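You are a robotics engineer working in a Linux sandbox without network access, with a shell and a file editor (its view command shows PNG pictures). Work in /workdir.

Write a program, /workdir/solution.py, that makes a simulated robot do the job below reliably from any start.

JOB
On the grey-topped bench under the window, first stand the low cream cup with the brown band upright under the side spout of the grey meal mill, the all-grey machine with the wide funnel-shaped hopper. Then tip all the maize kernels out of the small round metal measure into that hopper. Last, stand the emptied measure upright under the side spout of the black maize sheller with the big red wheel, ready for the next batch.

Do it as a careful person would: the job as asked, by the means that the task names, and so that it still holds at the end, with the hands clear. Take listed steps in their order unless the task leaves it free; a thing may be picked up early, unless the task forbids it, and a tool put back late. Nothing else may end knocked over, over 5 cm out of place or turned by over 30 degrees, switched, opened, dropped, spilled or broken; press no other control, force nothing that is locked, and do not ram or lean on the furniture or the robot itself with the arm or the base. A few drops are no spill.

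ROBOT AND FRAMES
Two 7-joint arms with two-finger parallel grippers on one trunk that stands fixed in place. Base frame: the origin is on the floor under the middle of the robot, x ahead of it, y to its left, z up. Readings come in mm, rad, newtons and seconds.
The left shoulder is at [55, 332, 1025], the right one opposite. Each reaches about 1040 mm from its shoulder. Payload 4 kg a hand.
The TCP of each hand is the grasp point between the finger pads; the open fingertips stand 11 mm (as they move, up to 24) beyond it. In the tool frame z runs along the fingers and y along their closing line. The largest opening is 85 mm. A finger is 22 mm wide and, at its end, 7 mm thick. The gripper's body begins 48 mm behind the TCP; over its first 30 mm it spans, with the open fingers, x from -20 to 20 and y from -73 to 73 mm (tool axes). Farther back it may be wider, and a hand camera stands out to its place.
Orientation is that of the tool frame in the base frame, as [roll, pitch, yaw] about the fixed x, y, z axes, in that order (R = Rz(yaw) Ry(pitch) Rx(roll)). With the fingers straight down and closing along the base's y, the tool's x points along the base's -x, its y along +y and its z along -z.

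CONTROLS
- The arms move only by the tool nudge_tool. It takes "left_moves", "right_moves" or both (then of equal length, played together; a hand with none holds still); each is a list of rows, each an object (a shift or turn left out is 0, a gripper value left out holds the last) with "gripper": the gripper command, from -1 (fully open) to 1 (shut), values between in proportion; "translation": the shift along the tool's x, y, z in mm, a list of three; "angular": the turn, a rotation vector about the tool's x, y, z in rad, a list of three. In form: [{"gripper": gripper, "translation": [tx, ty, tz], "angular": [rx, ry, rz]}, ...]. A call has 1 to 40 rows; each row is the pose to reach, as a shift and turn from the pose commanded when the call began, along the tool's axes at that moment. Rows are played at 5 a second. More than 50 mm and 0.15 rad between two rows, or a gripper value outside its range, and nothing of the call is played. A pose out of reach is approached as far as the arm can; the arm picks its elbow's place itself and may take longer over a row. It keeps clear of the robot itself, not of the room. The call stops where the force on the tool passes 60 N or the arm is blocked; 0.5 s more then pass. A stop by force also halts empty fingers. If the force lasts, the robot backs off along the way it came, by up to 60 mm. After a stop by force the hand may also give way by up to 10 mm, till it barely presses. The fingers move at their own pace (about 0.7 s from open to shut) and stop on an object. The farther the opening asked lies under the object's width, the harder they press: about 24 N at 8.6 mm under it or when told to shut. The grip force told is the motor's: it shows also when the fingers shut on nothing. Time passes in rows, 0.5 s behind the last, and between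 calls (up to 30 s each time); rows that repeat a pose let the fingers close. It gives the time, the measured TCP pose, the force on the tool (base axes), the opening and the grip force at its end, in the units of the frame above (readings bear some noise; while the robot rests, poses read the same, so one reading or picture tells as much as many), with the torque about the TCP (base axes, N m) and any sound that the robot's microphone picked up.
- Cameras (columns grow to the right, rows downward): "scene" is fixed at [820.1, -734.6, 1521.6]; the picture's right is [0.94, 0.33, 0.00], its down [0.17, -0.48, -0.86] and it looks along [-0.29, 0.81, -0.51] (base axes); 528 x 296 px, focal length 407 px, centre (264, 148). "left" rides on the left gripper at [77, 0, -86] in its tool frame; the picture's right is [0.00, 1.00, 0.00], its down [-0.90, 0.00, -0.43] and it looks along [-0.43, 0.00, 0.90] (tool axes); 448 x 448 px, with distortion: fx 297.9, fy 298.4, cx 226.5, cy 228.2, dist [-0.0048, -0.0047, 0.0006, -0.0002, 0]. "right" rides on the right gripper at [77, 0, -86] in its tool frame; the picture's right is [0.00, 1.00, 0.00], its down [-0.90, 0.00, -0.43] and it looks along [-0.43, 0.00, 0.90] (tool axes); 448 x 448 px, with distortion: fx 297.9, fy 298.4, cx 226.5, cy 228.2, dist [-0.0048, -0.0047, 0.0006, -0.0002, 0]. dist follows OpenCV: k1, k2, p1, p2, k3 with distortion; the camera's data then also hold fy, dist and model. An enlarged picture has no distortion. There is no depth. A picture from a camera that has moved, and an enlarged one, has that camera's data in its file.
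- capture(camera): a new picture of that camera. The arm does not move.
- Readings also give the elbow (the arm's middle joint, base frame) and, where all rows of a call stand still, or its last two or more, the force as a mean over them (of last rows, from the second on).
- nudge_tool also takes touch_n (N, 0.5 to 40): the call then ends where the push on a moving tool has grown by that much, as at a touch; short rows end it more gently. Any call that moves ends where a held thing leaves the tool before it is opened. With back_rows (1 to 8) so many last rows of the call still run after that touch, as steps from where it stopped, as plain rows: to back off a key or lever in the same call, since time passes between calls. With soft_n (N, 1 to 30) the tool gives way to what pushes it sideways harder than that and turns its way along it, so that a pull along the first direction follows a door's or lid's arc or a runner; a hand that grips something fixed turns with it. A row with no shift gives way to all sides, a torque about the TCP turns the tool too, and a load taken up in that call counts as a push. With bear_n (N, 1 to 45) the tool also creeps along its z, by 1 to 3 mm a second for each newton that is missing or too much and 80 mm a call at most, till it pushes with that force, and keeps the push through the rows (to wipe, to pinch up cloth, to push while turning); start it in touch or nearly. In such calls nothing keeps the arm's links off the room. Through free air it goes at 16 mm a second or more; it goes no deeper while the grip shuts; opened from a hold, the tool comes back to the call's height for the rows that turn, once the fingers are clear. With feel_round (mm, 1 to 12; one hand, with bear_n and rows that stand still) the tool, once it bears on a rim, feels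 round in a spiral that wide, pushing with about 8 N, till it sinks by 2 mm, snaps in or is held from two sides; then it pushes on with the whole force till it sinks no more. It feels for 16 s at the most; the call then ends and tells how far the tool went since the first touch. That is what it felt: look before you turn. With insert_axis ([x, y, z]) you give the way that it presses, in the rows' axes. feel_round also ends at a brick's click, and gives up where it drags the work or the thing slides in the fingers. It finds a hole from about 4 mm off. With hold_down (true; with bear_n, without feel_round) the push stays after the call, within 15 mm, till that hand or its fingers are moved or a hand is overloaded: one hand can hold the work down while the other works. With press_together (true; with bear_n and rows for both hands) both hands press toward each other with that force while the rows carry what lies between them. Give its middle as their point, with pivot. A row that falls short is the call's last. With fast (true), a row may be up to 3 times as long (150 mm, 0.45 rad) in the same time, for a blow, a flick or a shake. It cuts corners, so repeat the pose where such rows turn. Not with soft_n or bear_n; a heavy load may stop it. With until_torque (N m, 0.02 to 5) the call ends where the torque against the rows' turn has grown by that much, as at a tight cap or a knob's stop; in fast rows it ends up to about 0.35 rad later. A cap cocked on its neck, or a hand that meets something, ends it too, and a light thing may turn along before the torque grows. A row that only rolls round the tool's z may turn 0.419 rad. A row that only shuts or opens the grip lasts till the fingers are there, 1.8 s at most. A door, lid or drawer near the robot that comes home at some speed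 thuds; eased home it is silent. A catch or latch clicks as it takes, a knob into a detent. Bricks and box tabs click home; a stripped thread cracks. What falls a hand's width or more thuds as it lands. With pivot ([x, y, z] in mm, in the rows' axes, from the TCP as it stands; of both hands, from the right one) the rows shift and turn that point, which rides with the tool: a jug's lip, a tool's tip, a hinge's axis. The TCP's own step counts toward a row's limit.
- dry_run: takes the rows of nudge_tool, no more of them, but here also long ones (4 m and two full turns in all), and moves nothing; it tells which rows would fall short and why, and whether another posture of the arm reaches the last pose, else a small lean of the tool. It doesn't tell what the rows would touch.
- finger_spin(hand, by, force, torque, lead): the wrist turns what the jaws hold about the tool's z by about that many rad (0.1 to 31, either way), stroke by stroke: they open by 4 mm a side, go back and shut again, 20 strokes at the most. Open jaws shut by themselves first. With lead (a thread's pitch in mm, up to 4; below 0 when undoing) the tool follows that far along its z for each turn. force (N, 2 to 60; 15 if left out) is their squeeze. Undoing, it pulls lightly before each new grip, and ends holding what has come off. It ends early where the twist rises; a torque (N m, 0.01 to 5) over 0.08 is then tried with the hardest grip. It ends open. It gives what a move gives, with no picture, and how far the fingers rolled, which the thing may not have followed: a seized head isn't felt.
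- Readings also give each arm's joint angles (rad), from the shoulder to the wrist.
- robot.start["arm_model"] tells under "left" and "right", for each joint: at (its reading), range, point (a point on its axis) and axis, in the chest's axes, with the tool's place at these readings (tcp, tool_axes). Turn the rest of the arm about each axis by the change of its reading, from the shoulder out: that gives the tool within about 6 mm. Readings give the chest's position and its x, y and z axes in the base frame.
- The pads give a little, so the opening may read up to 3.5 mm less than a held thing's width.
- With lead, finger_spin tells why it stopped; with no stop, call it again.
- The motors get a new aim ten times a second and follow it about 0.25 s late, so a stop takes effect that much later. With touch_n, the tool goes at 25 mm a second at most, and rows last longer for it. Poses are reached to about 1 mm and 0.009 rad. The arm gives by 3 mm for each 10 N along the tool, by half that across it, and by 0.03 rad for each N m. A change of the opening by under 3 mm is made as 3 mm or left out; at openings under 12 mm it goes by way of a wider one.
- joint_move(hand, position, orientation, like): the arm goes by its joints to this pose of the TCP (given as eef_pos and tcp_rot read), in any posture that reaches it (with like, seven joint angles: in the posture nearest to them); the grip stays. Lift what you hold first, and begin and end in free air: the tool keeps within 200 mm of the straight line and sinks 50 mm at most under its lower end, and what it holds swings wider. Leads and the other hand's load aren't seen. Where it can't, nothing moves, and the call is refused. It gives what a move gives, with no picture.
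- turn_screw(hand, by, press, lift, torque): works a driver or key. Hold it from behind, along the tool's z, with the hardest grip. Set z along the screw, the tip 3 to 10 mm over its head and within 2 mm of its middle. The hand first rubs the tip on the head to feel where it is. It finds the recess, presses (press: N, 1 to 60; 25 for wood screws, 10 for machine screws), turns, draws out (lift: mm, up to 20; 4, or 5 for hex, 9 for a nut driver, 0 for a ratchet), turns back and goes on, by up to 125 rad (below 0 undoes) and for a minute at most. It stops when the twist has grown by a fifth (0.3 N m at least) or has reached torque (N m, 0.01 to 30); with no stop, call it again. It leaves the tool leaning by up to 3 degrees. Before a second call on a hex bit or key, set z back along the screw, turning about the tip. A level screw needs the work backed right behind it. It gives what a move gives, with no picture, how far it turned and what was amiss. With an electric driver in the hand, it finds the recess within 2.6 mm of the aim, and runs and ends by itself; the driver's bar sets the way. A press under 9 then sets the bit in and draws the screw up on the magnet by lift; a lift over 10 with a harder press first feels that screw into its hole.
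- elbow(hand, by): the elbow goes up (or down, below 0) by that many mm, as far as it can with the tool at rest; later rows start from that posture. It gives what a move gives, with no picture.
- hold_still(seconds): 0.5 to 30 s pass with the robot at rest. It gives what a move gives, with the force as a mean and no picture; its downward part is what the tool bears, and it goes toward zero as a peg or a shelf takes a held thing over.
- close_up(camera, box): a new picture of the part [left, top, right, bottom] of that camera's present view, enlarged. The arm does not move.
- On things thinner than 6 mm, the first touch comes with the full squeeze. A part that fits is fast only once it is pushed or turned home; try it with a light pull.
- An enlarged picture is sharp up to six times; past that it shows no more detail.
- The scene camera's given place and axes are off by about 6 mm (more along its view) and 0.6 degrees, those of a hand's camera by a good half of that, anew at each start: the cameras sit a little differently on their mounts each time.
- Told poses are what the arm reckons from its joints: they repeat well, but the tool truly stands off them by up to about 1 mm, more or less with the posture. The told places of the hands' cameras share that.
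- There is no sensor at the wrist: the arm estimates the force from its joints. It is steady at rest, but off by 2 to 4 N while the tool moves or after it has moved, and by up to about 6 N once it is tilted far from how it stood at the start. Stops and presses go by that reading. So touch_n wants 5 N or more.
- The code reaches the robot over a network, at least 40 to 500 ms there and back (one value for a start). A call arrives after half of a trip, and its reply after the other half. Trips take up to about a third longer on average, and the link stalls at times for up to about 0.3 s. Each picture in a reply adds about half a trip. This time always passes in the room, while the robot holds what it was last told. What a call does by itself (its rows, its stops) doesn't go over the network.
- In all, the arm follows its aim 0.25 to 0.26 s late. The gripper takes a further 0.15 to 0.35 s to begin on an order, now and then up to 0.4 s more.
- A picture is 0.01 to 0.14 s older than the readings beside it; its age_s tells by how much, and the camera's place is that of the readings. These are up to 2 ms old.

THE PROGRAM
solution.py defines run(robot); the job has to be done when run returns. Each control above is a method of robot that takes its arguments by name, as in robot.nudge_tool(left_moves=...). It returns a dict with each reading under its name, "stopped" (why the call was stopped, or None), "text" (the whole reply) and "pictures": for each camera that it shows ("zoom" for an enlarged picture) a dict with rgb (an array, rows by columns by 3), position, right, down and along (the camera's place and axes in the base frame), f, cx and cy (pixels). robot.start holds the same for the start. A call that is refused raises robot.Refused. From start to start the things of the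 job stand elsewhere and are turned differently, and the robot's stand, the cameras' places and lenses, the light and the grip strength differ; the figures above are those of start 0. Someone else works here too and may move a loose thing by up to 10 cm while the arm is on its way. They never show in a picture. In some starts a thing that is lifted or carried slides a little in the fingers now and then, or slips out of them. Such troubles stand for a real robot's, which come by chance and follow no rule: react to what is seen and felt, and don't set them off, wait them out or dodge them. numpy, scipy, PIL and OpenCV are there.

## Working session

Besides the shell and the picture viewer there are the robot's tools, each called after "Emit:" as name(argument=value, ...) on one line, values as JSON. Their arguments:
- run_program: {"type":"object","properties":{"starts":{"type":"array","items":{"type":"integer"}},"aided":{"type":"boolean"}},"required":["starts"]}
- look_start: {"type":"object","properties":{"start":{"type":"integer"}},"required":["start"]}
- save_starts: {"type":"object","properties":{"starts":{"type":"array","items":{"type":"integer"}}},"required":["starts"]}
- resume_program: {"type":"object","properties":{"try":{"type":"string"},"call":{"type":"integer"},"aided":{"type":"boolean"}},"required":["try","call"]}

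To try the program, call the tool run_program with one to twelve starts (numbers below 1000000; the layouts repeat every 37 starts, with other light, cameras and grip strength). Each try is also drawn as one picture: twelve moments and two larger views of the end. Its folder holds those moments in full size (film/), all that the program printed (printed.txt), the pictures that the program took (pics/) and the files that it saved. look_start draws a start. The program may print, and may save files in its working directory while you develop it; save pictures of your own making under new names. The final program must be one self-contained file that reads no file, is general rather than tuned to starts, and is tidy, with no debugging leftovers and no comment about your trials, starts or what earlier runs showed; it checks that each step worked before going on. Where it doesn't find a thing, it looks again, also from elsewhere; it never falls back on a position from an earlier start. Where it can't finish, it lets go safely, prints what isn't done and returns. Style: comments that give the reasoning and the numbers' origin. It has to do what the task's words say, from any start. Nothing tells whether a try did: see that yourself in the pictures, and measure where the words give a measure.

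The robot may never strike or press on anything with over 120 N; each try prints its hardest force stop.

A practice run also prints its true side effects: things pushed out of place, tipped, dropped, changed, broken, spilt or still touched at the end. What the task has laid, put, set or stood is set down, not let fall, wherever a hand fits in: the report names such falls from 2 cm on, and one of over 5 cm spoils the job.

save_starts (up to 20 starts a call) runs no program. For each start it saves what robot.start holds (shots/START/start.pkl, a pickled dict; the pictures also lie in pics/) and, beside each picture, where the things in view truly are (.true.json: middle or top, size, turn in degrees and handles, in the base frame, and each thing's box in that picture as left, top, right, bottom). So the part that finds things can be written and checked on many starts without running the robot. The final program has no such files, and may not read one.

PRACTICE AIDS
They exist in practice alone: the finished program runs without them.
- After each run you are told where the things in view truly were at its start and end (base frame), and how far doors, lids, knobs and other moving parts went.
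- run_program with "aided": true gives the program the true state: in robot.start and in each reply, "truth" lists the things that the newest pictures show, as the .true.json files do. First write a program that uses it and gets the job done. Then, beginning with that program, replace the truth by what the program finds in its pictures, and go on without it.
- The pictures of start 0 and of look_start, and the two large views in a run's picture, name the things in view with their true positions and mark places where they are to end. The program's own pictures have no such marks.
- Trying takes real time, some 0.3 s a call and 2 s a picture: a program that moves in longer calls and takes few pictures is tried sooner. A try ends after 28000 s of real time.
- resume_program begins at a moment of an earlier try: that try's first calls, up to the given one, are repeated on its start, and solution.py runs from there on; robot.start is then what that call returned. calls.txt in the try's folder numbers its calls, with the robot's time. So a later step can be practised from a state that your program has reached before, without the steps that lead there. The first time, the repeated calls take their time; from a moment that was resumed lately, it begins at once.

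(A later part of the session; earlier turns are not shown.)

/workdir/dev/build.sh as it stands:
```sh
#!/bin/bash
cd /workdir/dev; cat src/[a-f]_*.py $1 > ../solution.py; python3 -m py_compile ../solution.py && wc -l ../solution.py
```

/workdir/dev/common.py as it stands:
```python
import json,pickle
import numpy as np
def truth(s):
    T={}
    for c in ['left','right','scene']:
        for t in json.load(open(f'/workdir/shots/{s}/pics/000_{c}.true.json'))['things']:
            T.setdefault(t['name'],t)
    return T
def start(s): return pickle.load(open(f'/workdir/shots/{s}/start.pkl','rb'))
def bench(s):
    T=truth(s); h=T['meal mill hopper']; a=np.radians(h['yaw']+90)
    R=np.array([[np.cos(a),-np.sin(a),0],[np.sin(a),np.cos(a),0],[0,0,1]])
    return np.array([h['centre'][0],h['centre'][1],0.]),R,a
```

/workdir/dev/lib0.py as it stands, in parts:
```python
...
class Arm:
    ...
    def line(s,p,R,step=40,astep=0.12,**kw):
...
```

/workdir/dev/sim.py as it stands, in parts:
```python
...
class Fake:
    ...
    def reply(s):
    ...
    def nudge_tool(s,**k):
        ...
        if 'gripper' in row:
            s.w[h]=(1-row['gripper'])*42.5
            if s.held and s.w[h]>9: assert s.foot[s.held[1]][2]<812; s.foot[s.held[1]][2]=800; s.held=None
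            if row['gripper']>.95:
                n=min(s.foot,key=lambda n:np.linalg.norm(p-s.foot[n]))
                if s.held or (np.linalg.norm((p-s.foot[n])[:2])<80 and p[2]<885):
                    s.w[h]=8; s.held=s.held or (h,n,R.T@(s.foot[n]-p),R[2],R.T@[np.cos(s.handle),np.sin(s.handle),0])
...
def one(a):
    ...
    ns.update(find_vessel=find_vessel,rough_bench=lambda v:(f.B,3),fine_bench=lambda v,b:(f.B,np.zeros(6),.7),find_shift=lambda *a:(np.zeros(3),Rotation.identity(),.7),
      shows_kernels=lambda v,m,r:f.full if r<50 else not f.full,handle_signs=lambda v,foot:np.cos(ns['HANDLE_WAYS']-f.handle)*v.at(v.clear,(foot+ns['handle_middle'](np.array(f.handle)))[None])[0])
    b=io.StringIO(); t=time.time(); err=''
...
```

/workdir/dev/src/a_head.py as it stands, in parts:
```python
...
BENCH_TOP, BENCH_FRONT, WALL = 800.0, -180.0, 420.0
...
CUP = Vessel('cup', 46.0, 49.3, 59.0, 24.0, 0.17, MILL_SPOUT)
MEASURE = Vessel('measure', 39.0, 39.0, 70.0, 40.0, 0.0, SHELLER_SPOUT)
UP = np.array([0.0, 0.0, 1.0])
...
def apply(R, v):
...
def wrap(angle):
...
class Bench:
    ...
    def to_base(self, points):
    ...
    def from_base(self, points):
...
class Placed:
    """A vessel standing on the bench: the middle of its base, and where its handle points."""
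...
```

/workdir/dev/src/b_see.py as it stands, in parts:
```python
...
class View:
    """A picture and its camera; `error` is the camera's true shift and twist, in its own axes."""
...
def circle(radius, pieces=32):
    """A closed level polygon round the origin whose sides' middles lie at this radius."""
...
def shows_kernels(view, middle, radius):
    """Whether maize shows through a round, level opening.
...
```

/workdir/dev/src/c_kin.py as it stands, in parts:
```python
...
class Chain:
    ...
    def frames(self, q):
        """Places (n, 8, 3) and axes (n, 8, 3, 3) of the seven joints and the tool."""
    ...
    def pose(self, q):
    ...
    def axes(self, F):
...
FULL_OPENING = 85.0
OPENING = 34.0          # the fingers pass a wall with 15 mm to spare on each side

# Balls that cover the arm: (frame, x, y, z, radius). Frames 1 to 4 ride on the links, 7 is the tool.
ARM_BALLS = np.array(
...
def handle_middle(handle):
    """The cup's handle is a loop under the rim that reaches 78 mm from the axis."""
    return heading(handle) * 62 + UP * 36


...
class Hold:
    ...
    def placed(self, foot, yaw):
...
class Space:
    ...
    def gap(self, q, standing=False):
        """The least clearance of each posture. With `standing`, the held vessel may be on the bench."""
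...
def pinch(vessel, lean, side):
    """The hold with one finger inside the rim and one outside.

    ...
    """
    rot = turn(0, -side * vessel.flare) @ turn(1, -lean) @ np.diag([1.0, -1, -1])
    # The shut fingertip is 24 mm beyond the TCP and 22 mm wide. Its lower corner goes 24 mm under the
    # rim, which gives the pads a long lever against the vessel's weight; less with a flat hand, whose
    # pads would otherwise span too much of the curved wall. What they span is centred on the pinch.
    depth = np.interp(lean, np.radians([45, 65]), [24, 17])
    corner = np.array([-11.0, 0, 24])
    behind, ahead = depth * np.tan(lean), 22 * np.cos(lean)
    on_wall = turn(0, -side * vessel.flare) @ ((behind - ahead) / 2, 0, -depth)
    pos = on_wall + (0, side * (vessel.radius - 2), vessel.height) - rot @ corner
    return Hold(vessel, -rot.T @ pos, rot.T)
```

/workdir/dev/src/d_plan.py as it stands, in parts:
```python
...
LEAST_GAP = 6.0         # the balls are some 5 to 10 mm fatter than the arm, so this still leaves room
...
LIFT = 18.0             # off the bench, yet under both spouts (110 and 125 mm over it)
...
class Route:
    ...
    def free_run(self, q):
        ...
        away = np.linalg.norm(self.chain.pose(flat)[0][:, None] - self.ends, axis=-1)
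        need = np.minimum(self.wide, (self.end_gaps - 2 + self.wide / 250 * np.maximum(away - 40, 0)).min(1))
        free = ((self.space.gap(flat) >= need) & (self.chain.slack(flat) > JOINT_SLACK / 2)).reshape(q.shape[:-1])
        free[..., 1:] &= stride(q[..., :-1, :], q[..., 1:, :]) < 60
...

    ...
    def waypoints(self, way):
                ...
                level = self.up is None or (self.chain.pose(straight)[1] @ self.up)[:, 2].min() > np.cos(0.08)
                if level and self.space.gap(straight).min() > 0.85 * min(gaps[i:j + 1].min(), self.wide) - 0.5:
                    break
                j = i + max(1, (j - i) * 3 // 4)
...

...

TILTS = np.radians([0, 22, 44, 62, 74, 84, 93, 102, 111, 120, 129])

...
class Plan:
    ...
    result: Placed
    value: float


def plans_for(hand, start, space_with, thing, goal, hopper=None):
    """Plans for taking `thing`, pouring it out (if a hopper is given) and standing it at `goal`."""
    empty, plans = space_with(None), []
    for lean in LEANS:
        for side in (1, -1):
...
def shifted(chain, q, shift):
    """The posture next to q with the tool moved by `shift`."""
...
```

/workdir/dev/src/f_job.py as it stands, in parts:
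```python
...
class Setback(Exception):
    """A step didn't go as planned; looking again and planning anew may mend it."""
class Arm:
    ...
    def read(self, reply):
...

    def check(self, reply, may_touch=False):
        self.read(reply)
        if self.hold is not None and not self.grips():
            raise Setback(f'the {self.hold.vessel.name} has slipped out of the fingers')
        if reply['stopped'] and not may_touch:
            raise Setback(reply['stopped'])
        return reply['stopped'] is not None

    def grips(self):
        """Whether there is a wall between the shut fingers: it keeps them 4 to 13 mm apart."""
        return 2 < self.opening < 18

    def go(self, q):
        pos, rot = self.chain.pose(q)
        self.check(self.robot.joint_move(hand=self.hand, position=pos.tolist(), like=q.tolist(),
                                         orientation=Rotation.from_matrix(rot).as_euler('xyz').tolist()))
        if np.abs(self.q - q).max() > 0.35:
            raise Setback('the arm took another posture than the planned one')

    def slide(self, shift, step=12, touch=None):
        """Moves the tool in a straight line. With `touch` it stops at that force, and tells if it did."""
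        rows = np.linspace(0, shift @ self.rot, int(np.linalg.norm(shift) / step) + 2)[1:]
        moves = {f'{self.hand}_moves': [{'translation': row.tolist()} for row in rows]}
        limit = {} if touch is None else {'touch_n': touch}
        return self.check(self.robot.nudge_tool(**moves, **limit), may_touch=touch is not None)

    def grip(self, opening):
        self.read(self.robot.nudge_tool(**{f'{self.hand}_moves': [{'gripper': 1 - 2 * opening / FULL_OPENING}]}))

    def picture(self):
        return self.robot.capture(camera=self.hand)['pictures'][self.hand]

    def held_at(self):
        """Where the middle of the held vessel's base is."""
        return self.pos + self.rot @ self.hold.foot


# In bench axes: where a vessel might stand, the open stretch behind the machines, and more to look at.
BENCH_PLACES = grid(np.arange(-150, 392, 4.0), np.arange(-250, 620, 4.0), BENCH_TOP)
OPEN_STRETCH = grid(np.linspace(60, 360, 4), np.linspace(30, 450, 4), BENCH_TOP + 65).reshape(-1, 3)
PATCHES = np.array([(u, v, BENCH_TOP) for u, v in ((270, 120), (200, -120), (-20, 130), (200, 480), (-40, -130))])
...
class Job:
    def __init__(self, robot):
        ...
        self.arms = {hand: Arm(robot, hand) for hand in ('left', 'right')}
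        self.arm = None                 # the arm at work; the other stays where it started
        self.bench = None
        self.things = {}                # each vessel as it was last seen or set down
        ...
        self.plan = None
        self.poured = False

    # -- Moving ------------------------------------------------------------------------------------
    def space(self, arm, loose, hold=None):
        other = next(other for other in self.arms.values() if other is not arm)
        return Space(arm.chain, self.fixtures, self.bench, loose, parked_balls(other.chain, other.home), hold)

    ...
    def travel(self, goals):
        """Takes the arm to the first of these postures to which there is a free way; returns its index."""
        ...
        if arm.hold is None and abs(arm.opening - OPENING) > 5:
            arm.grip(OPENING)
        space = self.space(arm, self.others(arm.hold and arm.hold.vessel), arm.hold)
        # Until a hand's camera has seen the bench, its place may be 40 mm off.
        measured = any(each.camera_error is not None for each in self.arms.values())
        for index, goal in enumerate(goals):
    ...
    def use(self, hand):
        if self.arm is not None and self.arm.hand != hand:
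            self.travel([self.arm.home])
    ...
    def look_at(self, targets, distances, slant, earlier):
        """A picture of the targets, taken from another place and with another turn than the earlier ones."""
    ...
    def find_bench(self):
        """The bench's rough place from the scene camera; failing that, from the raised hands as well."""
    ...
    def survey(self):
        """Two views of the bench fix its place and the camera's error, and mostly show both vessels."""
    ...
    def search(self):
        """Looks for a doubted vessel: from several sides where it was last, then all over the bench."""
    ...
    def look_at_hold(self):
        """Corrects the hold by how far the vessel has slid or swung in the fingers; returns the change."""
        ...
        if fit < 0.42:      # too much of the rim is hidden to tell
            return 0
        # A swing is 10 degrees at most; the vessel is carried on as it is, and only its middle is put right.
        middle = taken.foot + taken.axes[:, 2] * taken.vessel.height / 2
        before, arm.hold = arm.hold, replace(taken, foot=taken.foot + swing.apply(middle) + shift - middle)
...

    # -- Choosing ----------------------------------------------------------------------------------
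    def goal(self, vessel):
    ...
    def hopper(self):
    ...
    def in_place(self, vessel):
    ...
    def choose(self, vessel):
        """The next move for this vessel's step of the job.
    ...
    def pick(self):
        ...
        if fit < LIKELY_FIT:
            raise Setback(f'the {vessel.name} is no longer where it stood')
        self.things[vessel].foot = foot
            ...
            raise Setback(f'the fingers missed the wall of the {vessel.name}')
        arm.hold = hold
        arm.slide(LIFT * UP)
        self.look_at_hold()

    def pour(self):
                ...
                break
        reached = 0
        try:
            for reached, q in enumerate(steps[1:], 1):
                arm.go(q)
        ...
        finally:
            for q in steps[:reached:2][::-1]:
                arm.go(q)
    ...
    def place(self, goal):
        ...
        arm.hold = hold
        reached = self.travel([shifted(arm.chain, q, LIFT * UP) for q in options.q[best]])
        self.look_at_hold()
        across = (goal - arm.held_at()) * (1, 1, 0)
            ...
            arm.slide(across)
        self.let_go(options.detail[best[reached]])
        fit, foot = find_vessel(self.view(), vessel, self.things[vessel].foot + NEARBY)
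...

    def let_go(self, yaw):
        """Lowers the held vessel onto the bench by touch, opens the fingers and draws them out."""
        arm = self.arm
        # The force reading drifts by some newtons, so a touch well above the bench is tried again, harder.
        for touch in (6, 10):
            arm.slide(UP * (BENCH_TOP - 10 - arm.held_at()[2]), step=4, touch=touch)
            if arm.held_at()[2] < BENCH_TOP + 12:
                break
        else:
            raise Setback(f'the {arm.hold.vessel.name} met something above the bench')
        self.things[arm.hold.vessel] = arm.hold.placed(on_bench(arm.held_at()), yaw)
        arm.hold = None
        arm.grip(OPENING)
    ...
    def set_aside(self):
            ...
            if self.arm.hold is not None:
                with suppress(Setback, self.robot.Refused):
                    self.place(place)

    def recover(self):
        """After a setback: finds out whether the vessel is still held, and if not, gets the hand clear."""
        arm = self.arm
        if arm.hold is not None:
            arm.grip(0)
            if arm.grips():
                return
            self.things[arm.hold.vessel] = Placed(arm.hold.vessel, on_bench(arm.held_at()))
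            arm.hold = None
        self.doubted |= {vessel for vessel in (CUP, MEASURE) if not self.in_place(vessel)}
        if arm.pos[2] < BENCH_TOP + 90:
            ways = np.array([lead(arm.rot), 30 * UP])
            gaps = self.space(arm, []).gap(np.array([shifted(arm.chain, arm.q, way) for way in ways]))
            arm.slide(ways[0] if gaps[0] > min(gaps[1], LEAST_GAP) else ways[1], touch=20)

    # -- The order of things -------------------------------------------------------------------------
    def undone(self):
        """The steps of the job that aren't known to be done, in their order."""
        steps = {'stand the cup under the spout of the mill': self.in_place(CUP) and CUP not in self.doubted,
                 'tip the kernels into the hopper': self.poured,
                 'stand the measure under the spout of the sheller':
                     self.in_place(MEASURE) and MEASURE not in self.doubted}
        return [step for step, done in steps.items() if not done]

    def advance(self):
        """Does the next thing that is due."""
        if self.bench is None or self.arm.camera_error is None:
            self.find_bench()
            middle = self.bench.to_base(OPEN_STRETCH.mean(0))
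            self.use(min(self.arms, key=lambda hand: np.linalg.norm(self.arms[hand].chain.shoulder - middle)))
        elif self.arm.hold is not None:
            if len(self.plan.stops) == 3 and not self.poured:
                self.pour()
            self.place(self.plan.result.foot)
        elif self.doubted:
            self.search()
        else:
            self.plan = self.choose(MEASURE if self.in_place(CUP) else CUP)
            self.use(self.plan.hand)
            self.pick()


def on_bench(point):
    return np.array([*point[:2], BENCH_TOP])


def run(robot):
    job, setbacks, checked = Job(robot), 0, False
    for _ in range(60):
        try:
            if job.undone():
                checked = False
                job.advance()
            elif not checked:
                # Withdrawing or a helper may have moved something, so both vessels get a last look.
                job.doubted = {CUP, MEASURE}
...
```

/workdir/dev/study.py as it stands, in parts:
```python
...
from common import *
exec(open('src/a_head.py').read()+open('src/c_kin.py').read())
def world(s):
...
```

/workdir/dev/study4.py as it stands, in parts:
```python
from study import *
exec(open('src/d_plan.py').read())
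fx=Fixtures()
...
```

View /workdir/dev/m.png

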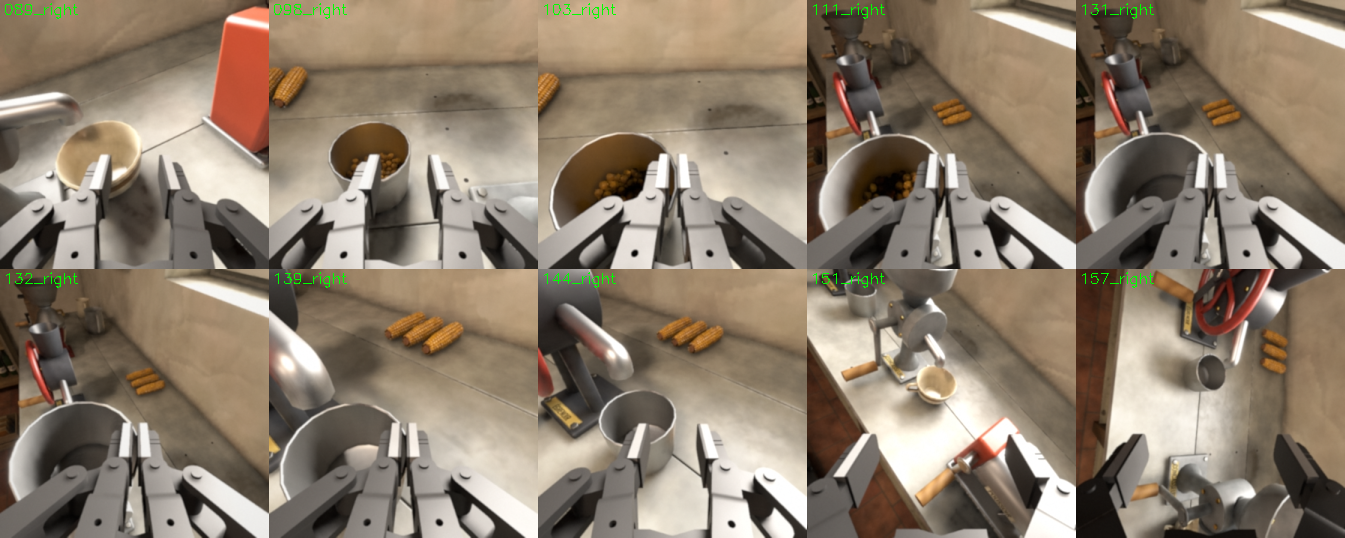

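```bash
cd /workdir/dev; cp -r src src_bak1; python3 - <<'E'
import re
def sub(f,a,b,n=1):
    s=open(f).read(); assert s.count(a)==n,(f,a,s.count(a)); open(f,'w').write(s.replace(a,b))
d='src/d_plan.py'; f='src/f_job.py'; c='src/c_kin.py'
sub(d,"""        need = np.minimum(self.wide, (self.end_gaps - 2 + self.wide / 250 * np.maximum(away - 40, 0)).min(1))
""","""        need = np.maximum(self.end_gaps - 2 + self.wide / 250 * np.maximum(away - 40, 0),
                          np.minimum(self.end_gaps - 2 + away / 3, LEAST_GAP / 2))
        need = np.minimum(need.min(1), self.wide)
""")
sub(d,"""                if level and self.space.gap(straight).min() > 0.85 * min(gaps[i:j + 1].min(), self.wide) - 0.5:
""","""                least = min(gaps[i:j + 1].min(), self.wide)
                if level and self.space.gap(straight).min() > least - 0.15 * abs(least) - 0.5:
""")
sub(d,"TILTS = np.radians([0, 22, 44, 62, 74, 84, 93, 102, 111, 120, 129])",
"""# Kernels begin to run at about 75 degrees; from there the steps are small, so that they trickle.
TILTS = np.radians([0, 16, 32, 47, 62, 74, 84, 93, 102, 111, 120, 129])""")
sub(c,"reaches 78 mm","reaches 75 mm")
sub(c,"""OPENING = 34.0          # the fingers pass a wall with 15 mm to spare on each side
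""","""OPENING = 34.0          # the fingers pass a wall with 15 mm to spare on each side
FINGERTIP = np.array([-11.0, 0, 24])    # its lower corner when shut, in tool axes: a finger is 22 mm wide
""")
sub(c,"""    # The shut fingertip is 24 mm beyond the TCP and 22 mm wide. Its lower corner goes 24 mm under the
    # rim, which gives the pads a long lever against the vessel's weight; less with a flat hand, whose
    # pads would otherwise span too much of the curved wall. What they span is centred on the pinch.
    depth = np.interp(lean, np.radians([45, 65]), [24, 17])
    corner = np.array([-11.0, 0, 24])
""","""    # The fingertip goes 24 mm under the rim, which gives the pads a long lever against the vessel's
    # weight; less with a flat hand, whose pads would otherwise span too much of the curved wall.
    # What they span is centred on the pinch.
    depth = np.interp(lean, np.radians([45, 65]), [24, 17])
""")
sub(c,"- rot @ corner","- rot @ FINGERTIP")
E
python3 - <<'E'
f='/workdir/dev/src/f_job.py'
s=open(f).read()
a=s.index("    def check(self, reply"); b=s.index("    def picture(self):")
s=s[:a]+'''    def check(self, reply, may_touch=False):
        self.read(reply)
        if self.hold is not None and not self.grips():
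            raise Setback(f'the {self.hold.vessel.name} has slipped out of the fingers')
        if reply['stopped'] and not may_touch:
            raise Setback(reply['stopped'])
        return reply['stopped'] is not None

    def grips(self):
        """Whether there is a wall between the shut fingers: it keeps them 3 to 13 mm apart."""
        return 0.8 < self.opening < 18

    def go(self, q, halvings=4):
        """Moves straight by the joints, in halves where the robot wouldn't make the move as it is.

        It tends to refuse a move, or to end it in another posture, if the elbow sinks by 60 mm or more.
        """
        elbow = self.chain.frames(np.linspace(self.q, q, 5))[0][:, 3, 2]
        if elbow[0] - elbow.min() < 40 or not halvings:
            pos, rot = self.chain.pose(q)
            with suppress(self.robot.Refused):
                self.check(self.robot.joint_move(hand=self.hand, position=pos.tolist(), like=q.tolist(),
                                                 orientation=Rotation.from_matrix(rot).as_euler('xyz').tolist()))
                if np.abs(self.q - q).max() > 0.35:
                    raise Setback('the arm took another posture than the planned one')
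                return
        if not halvings:
            raise Setback('the robot refuses a move')
        for part in ((self.q + q) / 2, q):
            self.go(part, halvings - 1)

    def slide(self, shift, step=12, touch=None):
        """Moves the tool in a straight line. With `touch` it stops at that force, and tells if it did."""
        rows = np.linspace(0, shift @ self.rot, min(int(np.linalg.norm(shift) / step) + 2, 41))[1:]
        moves = {f'{self.hand}_moves': [{'translation': row.tolist()} for row in rows]}
        limit = {} if touch is None else {'touch_n': touch}
        return self.check(self.robot.nudge_tool(**moves, **limit), may_touch=touch is not None)

    def grip(self, opening):
        self.read(self.robot.nudge_tool(**{f'{self.hand}_moves': [{'gripper': 1 - 2 * opening / FULL_OPENING}]}))

'''+s[b:]
def sub(a,b):
    global s
    assert s.count(a)==1,a
    s=s.replace(a,b)
sub("""        self.arm = None                 # the arm at work; the other stays where it started
""","""        self.arm = self.arms['left']    # the arm at work; the other stays where it started
""")
sub("""        self.poured = False

""","""        self.poured = False
        self.bite = None                # how far the fingertips reach under the held vessel's rim
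        self.mishaps = 0                # setbacks since the held vessel was taken
        self.regrips = 0

""")
sub("""            arm.grip(OPENING)
        space = self.space""","""            arm.grip(OPENING)
        if arm.hold is not None and arm.held_at()[2] < BENCH_TOP + LIFT - 3:    # it has slid down
            arm.slide(UP * (BENCH_TOP + LIFT - arm.held_at()[2]), touch=15)
        space = self.space""")
sub("""        if self.arm is not None and self.arm.hand != hand:""","""        if self.arm.hand != hand and np.abs(self.arm.q - self.arm.home).max() > 0.1:""")
sub("""            return 0
        # A swing""","""            return 0
        self.bite = taken.vessel.height - (swing.inv().apply(FINGERTIP - shift) - taken.foot) @ taken.axes[:, 2]
        # A swing""")
sub("""    # -- Choosing ---""","""    def hold_is_poor(self):
        \"\"\"Whether so little of the wall is left between the pads that the vessel should be taken anew.

        A fresh pinch is 17 mm deep or more, and the wall's curve then keeps the pads 6 mm or more apart.
        After three fresh pinches, another promises no more than the one in hand.
        \"\"\"
        poor = self.regrips < 3 and (self.bite < 8 or self.arm.opening < 4)
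        self.regrips += poor
        return poor

    def look_into_hopper(self):
        throat = self.hopper() - 60 * UP
        view = View(self.look_at(throat + circle(20, 8)[1:] + 30 * UP, (250, 400), 0.35, []), self.arm.camera_error)
        return shows_kernels(view, throat, 35)

    # -- Choosing ---""")
sub("""        arm.hold = hold
        arm.slide(LIFT * UP)
        self.look_at_hold()
""","""        arm.hold, self.bite, self.mishaps = hold, np.inf, 0
        arm.slide(LIFT * UP)
        self.look_at_hold()
        if self.hold_is_poor():
            self.let_go()
            raise Setback(f'the {vessel.name} slid in the fingers and was set down again')
""")
sub("""                break
        reached = 0
""","""                break
        if self.hold_is_poor():
            self.set_aside()
            raise Setback('the measure slid in the fingers and was set down again')
        reached = 0
""")
sub("for q in steps[:reached:2][::-1]:","for q in steps[:reached][::-1]:")
sub("""        reached = self.travel([shifted(arm.chain, q, LIFT * UP) for q in options.q[best]])
""","""        self.travel([shifted(arm.chain, q, LIFT * UP) for q in options.q[best]])
""")
sub("self.let_go(options.detail[best[reached]])","self.let_go()")
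sub("def let_go(self, yaw):","def let_go(self):")
sub("""        self.things[arm.hold.vessel] = arm.hold.placed(on_bench(arm.held_at()), yaw)
""","""        ahead = arm.rot @ arm.hold.axes[:, 0]
        self.things[arm.hold.vessel] = arm.hold.placed(on_bench(arm.held_at()), np.arctan2(ahead[1], ahead[0]))
""")
sub("""                with suppress(Setback, self.robot.Refused):
                    self.place(place)
""","""                with suppress(Setback):
                    self.place(place)
""")
a=s.index("    def recover(self):"); b=s.index("        self.doubted |= {vessel for")
s=s[:a]+'''    def recover(self):
        """After a setback: goes on with a vessel that is still held, or gets the empty hand clear.

        At the second setback with one hold, the vessel is stood aside to be taken another way.
        """
        arm = self.arm
        if arm.hold is not None:
            arm.grip(0)
            if arm.grips():
                self.mishaps += 1
                if self.mishaps >= 2:
                    self.set_aside()
                return
            self.things[arm.hold.vessel] = Placed(arm.hold.vessel, on_bench(arm.held_at()))
            arm.hold = None
'''+s[b:]
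a=s.index("    # -- The order of things")
s=s[:a]+'''    # -- The order of things -----------------------------------------------------------------------
    def undone(self):
        """The steps of the job that aren't known to be done, in their order."""
        steps = {'stand the cup under the spout of the mill': self.in_place(CUP) and CUP not in self.doubted,
                 'tip the kernels into the hopper': self.poured,
                 'stand the measure under the spout of the sheller':
                     self.in_place(MEASURE) and MEASURE not in self.doubted and self.arm.hold is None}
        return [step for step, done in steps.items() if not done]

    def advance(self):
        """Does the next thing that is due."""
        if not self.things and self.arm.camera_error is None:
            self.find_bench()
            middle = self.bench.to_base(OPEN_STRETCH.mean(0))
            self.use(min(self.arms, key=lambda hand: np.linalg.norm(self.arms[hand].chain.shoulder - middle)))
        elif self.arm.camera_error is None:
            self.survey()
        elif self.arm.hold is not None:
            if self.plan.pours and not self.poured:
                self.pour()
            self.place(self.plan.result.foot)
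        elif self.doubted:
            self.search()
        else:
            self.plan = self.choose(MEASURE if self.in_place(CUP) else CUP)
            self.use(self.plan.hand)
            self.pick()

    def last_look(self):
        """Looks at all three results, as the hand or somebody else may have moved a vessel since."""
        self.kernels_seen = self.look_into_hopper()
        self.doubted = {CUP, MEASURE}
        while self.doubted:
            self.search()

    def withdraw(self):
        """Stands down whatever is still held and takes the arm back to where it started."""
        if self.arm.hold is not None:
            self.set_aside()
        if self.arm.hold is None and self.bench is not None:
            self.travel([self.arm.home])


def on_bench(point):
    return np.array([*point[:2], BENCH_TOP])


def run(robot):
    job, setbacks, checked = Job(robot), 0, False
    # A plain run takes five or six rounds; the limits only end one that gets nowhere.
    for _ in range(60):
        if setbacks == 15 or (checked and not job.undone()):
            break
        try:
            checked = not job.undone()
            job.last_look() if checked else job.advance()
        except (Setback, robot.Refused) as trouble:
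            print(f'Setback: {trouble}.')
            setbacks += 1
            with suppress(Setback, robot.Refused):
                job.recover()
    for _ in range(3):
        with suppress(Setback, robot.Refused):
            job.withdraw()
            break
    if job.undone():
        print('Not done: ' + '; '.join(job.undone()) + '.')
    elif not job.kernels_seen:
        print('Both vessels are in place and the measure is empty, but no kernels were seen in the hopper.')
    else:
        print('The job is done.')
'''
sub("""        self.poured = False
        self.bite""","""        self.poured = False             # the measure was seen empty after a pour
        self.kernels_seen = False       # in the hopper
        self.bite""")
open(f,'w').write(s)
d='/workdir/dev/src/d_plan.py'; s=open(d).read()
sub("""    value: float

""","""    value: float

    @property
    def pours(self):
        return len(self.stops) == 3

""")
open(d,'w').write(s)
E
cat > src/z_debug.py <<'E'


import time as _time
def _wrap(cls,name,after):
    f=getattr(cls,name)
    def g(self,*a,**k):
        t=_time.time(); r=f(self,*a,**k); after(self,a,r,_time.time()-t); return r
    setattr(cls,name,g)
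def _b(j,p): return np.round(j.bench.from_base(p)[:2]).astype(int).tolist()
def _things(j): return ' '.join(f"{t.vessel.name[0]}{_b(j,t.foot)}{'' if t.handle is None else int(np.degrees(wrap(t.handle-j.bench.yaw)))}{'?' if t.vessel in j.doubted else ''}".replace(' ','') for t in j.things.values())
_T=[0]
_wrap(Arm,'read',lambda s,a,r,t:_T.__setitem__(0,a[0].get('time',0)))
_F=[]
def _p(*a):
    _F.append(' '.join(map(str,(f'{_T[0]:4.0f}',*a))))
    if _J and type(_J[0].robot).__name__=='Fake': print(_F[-1])
    else: open('dbg.txt','w').write('\n'.join(_F)+'\n')
_wrap(Job,'survey',lambda s,a,r,t:_p('survey',s.arm.hand,_things(s)))
_wrap(Job,'search',lambda s,a,r,t:_p('search',_things(s)))
_wrap(Job,'choose',lambda s,a,r,t:_p('choose',r.hold.vessel.name,r.hand,'lean',round(np.degrees(np.arccos(-r.hold.axes[2,2]))),'to',_b(s,r.result.foot),'val',round(r.value),f'{t:.0f}s'))
_wrap(Job,'look_at_hold',lambda s,a,r,t:(r==0 or r>3) and _p('  hold',np.round(s.arm.hold.foot-s.plan.hold.foot).astype(int),f'bite {s.bite:.0f}' if r else 'unseen'))
_wrap(Job,'place',lambda s,a,r,t:_p('placed',_things(s)))
_wrap(Setback,'__init__',lambda s,a,r,t:type(_J[0].robot).__name__!='Fake' and _p('SETBACK',str(a[0])[:70]))
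_W=[0]
def _w(s,a,r,t):
    if getattr(s,'hold',None) is not None and abs(s.opening-_W[0])>0.6: _p('    w',_W[0],'>',s.opening,'z',round(s.held_at()[2]-800))
    _W[0]=s.opening
_wrap(Arm,'read',_w)
import pickle as _pk
_LOG=[]; _J=[]
class _Spy:
    def __init__(s,r): s.r=r
    def __getattr__(s,n): return getattr(s.r,n)
    def joint_move(s,**k):
        j=_J[0]; a=j.arms[k['hand']]; e=dict(t=_T[0],t1=_T[0],hand=a.hand,q0=a.q,q1=a.q,q=np.array(k['like']),hold=a.hold and (a.hold.vessel.name,a.hold.foot,a.hold.axes,a.hold.handle),bench=(j.bench.x,j.bench.y,j.bench.yaw),things=[(t.vessel.name,t.foot,t.handle) for t in j.things.values()])
        try:
            r=s.r.joint_move(**k); e.update(q1=np.array(r[a.hand+'_joint angles']),t1=r['time'],w=r[a.hand+'_grip_width'])
            if r['stopped']: e['err']=r['stopped']
            return r
        except Exception as x: e['err']=str(x); _p('refused'); raise
        finally:
            _LOG.append(e)
            if type(s.r).__name__!='Fake': _pk.dump(_LOG,open('log.pkl','wb'))
def _init(s,a,r,t):
    _J.append(s)
    for x in s.arms.values(): x.robot=_Spy(x.robot)
_wrap(Job,'__init__',_init)
E
sed -i 's/shows_kernels=lambda v,m,r:f.full if r<50 else not f.full/shows_kernels=lambda v,m,r:f.full if r>36 else not f.full/' sim.py
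./build.sh src/z_debug.py && time python3 sim.py -v 4 24
```

```text
1491 ../solution.py
4 
  20 survey right m[102,215] c[351,38]50
  20 choose cup right lean 57 to [0, -118] val 42 1s
  49   hold [0 0 0] unseen
  57 placed m[102,215] c[0,-118]145
  57 choose measure right lean 70 to [0, 250] val 66 6s
  76   hold [0 0 0] unseen
 120   hold [0 0 0] unseen
 130   hold [0 0 0] unseen
 138 placed m[0,250] c[0,-118]145
 151 search m[0,250]? c[0,-118]144
 160 search m[0,250] c[0,-118]144
The job is done.

24 
  30 survey left m[119,252] c[312,191]84
  30 choose cup left lean 36 to [170, 60] val 49 7s
  61   hold [0 0 0] unseen
  69 placed m[119,252] c[170,60]29
  69 choose cup right lean 57 to [0, -118] val 43 4s
 110 survey right m[119,252] c[170,60]29
 147   hold [0 0 0] unseen
 155 placed m[119,252] c[0,-118]-15
 155 choose measure left lean 70 to [0, 250] val 38 3s
 201   hold [0 0 0] unseen
 233   hold [0 0 0] unseen
 243   hold [0 0 0] unseen
 251 placed m[0,250] c[0,-118]-15
 270 search m[0,250]? c[0,-118]-18
 276 search m[0,250] c[0,-118]-18
The job is done.

real	0m27.283s
user	0m40.463s
sys	0m0.347s
```

```bash
cd /workdir/dev; python3 - <<'E'
f='/workdir/dev/src/f_job.py'; s=open(f).read()
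a="""            checked = not job.undone()
            job.last_look() if checked else job.advance()
"""
b="""            if job.undone():
                checked = False
                job.advance()
            else:
                job.last_look()
                checked = True
"""
assert a in s; open(f,'w').write(s.replace(a,b))
E
./build.sh src/z_debug.py && timeout 570 python3 sim.py -m -s $(seq 0 23) | sed 's/Setback: //g; s/is no longer where it stood/gone/g; s/has slipped out of the fingers/slipped/g' | cut -c1-260
```

```text
1495 ../solution.py
0 FAIL cpu112 T2944 z[315] l 57 43; MOVED measure [177. 293. 800.]; SLIP cup [  -0. -118.  800.]; the cup slipped.; the cup met something above the bench.; the cup met something above the bench.; the cup met something above the bench.; the cup met something ab
1  cpu35 T279 z[265, 367] l 49 23; MOVED cup [250. 109. 800.]; the cup gone.; l 49 31; meas l 20 to [170, 125] 48; SLIP measure [ 76. 245. 800.]; the measure slipped.; meas l 20 to [170, 125] 50; meas l 70 58
2  cpu24 T240 z[81, 367] l 63 45; SLIP cup [ -71. -122.  800.]; the cup slipped.; l 63 52; meas l 56 67; MOVED measure [320. 160. 800.]; the measure gone.; meas l 63 66
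3  cpu22 T204 z[95, 367] r 57 41; SLIP cup [129.  -3. 800.]; the cup slipped.; r 63 52; meas r 63 66; MOVED measure [ 48. 202. 800.]; the measure gone.; meas r 63 67
4 FAIL cpu36 T1627 z[19] r 57 42; SLIP cup [ 267. -141.  800.]; the cup slipped.; the cup met something above the bench.; the cup met something above the bench.; the cup met something above the bench.; the cup met something above the bench.; the cup met someth
5 FAIL cpu69 T1038 z[360] l 57 40; MOVED measure [ 83. 152. 800.]; SLIP cup [238. 183. 800.]; the cup slipped.; the cup met something above the bench.; the cup met something above the bench.; the cup met something above the bench.; the cup met something above 
6  cpu21 T207 z[289, 367] r 63 40; MOVED cup [211.  85. 800.]; the cup gone.; r 63 42; meas r 63 61; SLIP measure [  0. 250. 800.]; the measure slipped.
7 FAIL cpu148 T3589 z[332] l 70 21; MOVED measure [148. 446. 800.]; SLIP cup [154. 208. 800.]; the cup slipped.; the cup met something above the bench.; the cup met something above the bench.; the cup met something above the bench.; the cup met something above
8  cpu15 T205 z[330, 367] l 70 30; MOVED measure [314. 182. 800.]; meas l 70 65; the measure gone.; meas l 63 64; SLIP measure [  0. 250. 800.]; the measure slipped.
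9  cpu16 T203 z[297, 367] l 63 45; MOVED cup [ 86. 192. 800.]; the cup gone.; l 63 49; meas l 56 65; SLIP measure [  0. 250. 800.]; the measure slipped.
10  cpu30 T305 z[158, 367] r 63 37; meas r 70 58; MOVED measure [ 60. 116. 800.]; the measure gone.; meas r 70 57; SLIP measure [-20. 194. 800.]; the measure slipped.; meas r 70 55
11 FAIL cpu41 T1530 z[78] r 63 52; MOVED cup [218.  52. 800.]; the cup gone.; r 63 55; SLIP cup [218.  52. 800.]; the cup slipped.; the cup met something above the bench.; the cup met something above the bench.; the cup met something above the bench.; the cup 
12 FAIL cpu222 T4148 z[489] l 57 32; SLIP cup [137. 249. 800.]; the cup slipped.; the cup met something above the bench.; the cup met something above the bench.; the cup met something above the bench.; the cup met something above the bench.; the cup met someth
13 FAIL cpu92 T2472 z[317] l 63 26; MOVED measure [340.  15. 800.]; SLIP cup [108. 173. 800.]; the cup slipped.; the cup met something above the bench.; the cup met something above the bench.; the cup met something above the bench.; the cup met something above
14  cpu11 T187 z[33, 367] r 57 53; MOVED cup [110.  60. 800.]; the cup gone.; r 57 51; meas r 56 63
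15 FAIL cpu24 T1364 z[18] r 63 53; SLIP cup [174.  -4. 800.]; the cup slipped.; the cup met something above the bench.; the cup met something above the bench.; the cup met something above the bench.; the cup met something above the bench.; the cup met somethin
16 FAIL cpu117 T2281 z[296] r 63 42; SLIP cup [231.  91. 800.]; the cup slipped.; the cup met something above the bench.; the cup met something above the bench.; the cup met something above the bench.; the cup met something above the bench.; the cup met someth
17  cpu26 T251 z[92, 367] l 63 44; SLIP cup [ -24. -127.  800.]; the cup slipped.; l 63 52; meas l 56 67; MOVED measure [288. 268. 800.]; the measure gone.; meas l 63 59
```

```bash
cd /workdir/dev; python3 - <<'E'
f='/workdir/dev/src/f_job.py'; s=open(f).read()
a=s.index("        # The force reading drifts"); b=s.index("        else:\n            raise Setback(f'the {arm.hold.vessel.name} met")
s=s[:a]+"""        # The force reading drifts by some newtons, so a touch well above the bench is tried again, harder.
        # If that stops too, the vessel may have slid down unseen, but by no more than the pinch is deep.
        for touch, early in ((6, 12), (10, 26)):
            arm.slide(UP * (BENCH_TOP - 10 - arm.held_at()[2]), step=4, touch=touch)
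            if arm.held_at()[2] < BENCH_TOP + early:
                break
"""+s[b:]
open(f,'w').write(s)
f='sim.py'; s=open(f).read()
s=s.replace("s.w[h]=(1-row['gripper'])*42.5","was=s.w[h]; s.w[h]=(1-row['gripper'])*42.5").replace("if s.held or (np.linalg","if s.held or (was>20 and np.linalg")
open(f,'w').write(s)
E
./build.sh src/z_debug.py && timeout 575 python3 sim.py -m -s 0 4 5 7 11 12 13 15 16 $(seq 18 36) | sed 's/Setback: //g; s/is no longer where it stood/gone/g; s/has slipped out of the fingers/slipped/g; s/ 800\.\]/]/g; s/the //g; s/measure/m/g' | cut -c1-200
```

```text
1496 ../solution.py
0  cpu12 T195 z[209, 367] l 57 43; MOVED m [177. 293.]; SLIP cup [  -0. -118. ]; cup slipped.; meas l 56 59
4  cpu21 T205 z[30, 367] r 57 42; SLIP cup [ 267. -141. ]; cup slipped.; r 57 52; meas r 70 66; MOVED m [ 96. 153.]; m gone.; meas r 70 67
5  cpu19 T302 z[292, 367] l 57 40; MOVED m [ 83. 152.]; SLIP cup [238. 183.]; cup slipped.; meas l 56 to [170, -5] 45; l 63 53; meas r 56 53
7  cpu16 T237 z[337, 367] l 70 21; MOVED m [148. 446.]; SLIP cup [154. 208.]; cup slipped.; l 70 25; meas l 56 62
11  cpu14 T224 z[21, 367] r 63 52; MOVED cup [218.  52.]; cup gone.; r 63 55; SLIP cup [218.  52.]; cup slipped.; r 63 54; meas r 70 65
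12  cpu25 T255 z[289, 367] l 57 32; SLIP cup [137. 249.]; cup slipped.; l 57 34; meas l 56 57; MOVED m [171. 517.]; m gone.; meas l 56 61
13  cpu16 T237 z[185, 367] l 63 26; MOVED m [340.  15.]; SLIP cup [108. 173.]; cup slipped.; l 63 33; meas l 56 56
15  cpu21 T215 z[18, 367] r 63 53; SLIP cup [174.  -4.]; cup slipped.; r 63 55; meas r 70 66; MOVED m [134. 159.]; m gone.; meas r 70 67
16  cpu28 T322 z[226, 367] r 63 42; SLIP cup [231.  91.]; cup slipped.; r 63 45; meas l 20 to [170, 125] 40; MOVED m [151. 268.]; m gone.; meas l 48 51
18  cpu17 T208 z[18, 367] r 57 47; SLIP cup [255.  -5.]; cup slipped.; r 57 52; meas r 70 65; MOVED m [202. 270.]; m gone.; meas r 70 60
19  cpu19 T205 z[23, 367] r 57 51; SLIP cup [125. -44.]; cup slipped.; r 57 54; meas r 63 65; MOVED m [ 61. 273.]; m gone.; meas r 63 59
20  cpu40 T307 z[207, 367] r 70 7; SLIP cup [360. 121.]; cup slipped.; r 70 11; meas r 70 59; MOVED m [ 10. 157.]; m gone.; meas r 70 65
21  cpu24 T268 z[314, 367] l 63 46; MOVED cup [163. 184.]; cup gone.; l 63 49; SLIP cup [-101. -110. ]; cup slipped.; l 63 54; meas l 48 44
22  cpu16 T258 z[134, 367] l 57 47; MOVED m [168. 107.]; SLIP cup [ -88. -177. ]; cup slipped.; l 63 51; meas l 56 60
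23  cpu21 T285 z[148, 367] r 70 5; MOVED cup [272.  93.]; cup gone.; r 63 21; SLIP cup [   0. -118. ]; cup slipped.; meas r 70 61
24  cpu23 T247 z[251, 367] l 36 to [170, 60] 49; MOVED cup [250. 232.]; cup gone.; l 70 25; SLIP cup [ -50. -134. ]; cup slipped.; l 63 53; meas l 70 44
25  cpu24 T269 z[193, 367] l 57 32; SLIP cup [109.  75.]; cup slipped.; l 57 35; meas l 56 40; MOVED m [109. 426.]; m gone.; meas l 56 49
26  cpu23 T251 z[282, 367] l 63 40; SLIP cup [108. 118.]; cup slipped.; l 63 46; meas l 56 55; MOVED m [155. 260.]; m gone.; meas l 70 52
27  cpu17 T209 z[114, 367] r 49 35; MOVED cup [ 93. 237.]; cup gone.; r 49 33; SLIP cup [  24. -128. ]; cup slipped.; r 57 52; meas r 70 69
28  cpu15 T226 z[149, 367] l 49 35; MOVED m [338. 127.]; SLIP cup [242.  50.]; cup slipped.; l 57 38; meas l 56 58
29  cpu49 T327 z[245, 367] meas r 35 to [170, -5] 49; MOVED m [ 40. 163.]; m gone.; l 63 41; SLIP cup [282. 127.]; cup slipped.; l 63 44; meas l 70 62
30  cpu12 T218 z[33, 367] l 49 34; MOVED cup [119. 107.]; cup gone.; l 49 36; SLIP cup [  -0. -118. ]; cup slipped.; meas l 56 55
31  cpu21 T224 z[299, 367] l 63 46; SLIP cup [  -0. -118. ]; cup slipped.; meas l 63 63; MOVED m [273. 224.]; m gone.; meas l 63 66
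32  cpu32 T202 z[272, 367] l 57 41; meas l 56 60; MOVED m [101. 204.]; m gone.; meas l 63 61
33  cpu24 T247 z[310, 367] l 57 41; SLIP cup [ -98. -164. ]; cup slipped.; l 57 54; meas l 56 64; MOVED m [140. 431.]; m gone.; meas l 56 65
34  cpu14 T209 z[191, 367] l 57 25; MOVED cup [125. 123.]; cup gone.; l 63 45; meas l 56 61
35  cpu19 T253 z[90, 367] l 63 43; MOVED cup [-25. 150.]; cup gone.; l 63 53; SLIP cup [-25. 150.]; cup slipped.; l 63 51; meas l 56 57
36  cpu15 T214 z[183, 367] l 57 42; MOVED cup [129. 173.]; cup gone.; l 57 43; meas l 48 61
```

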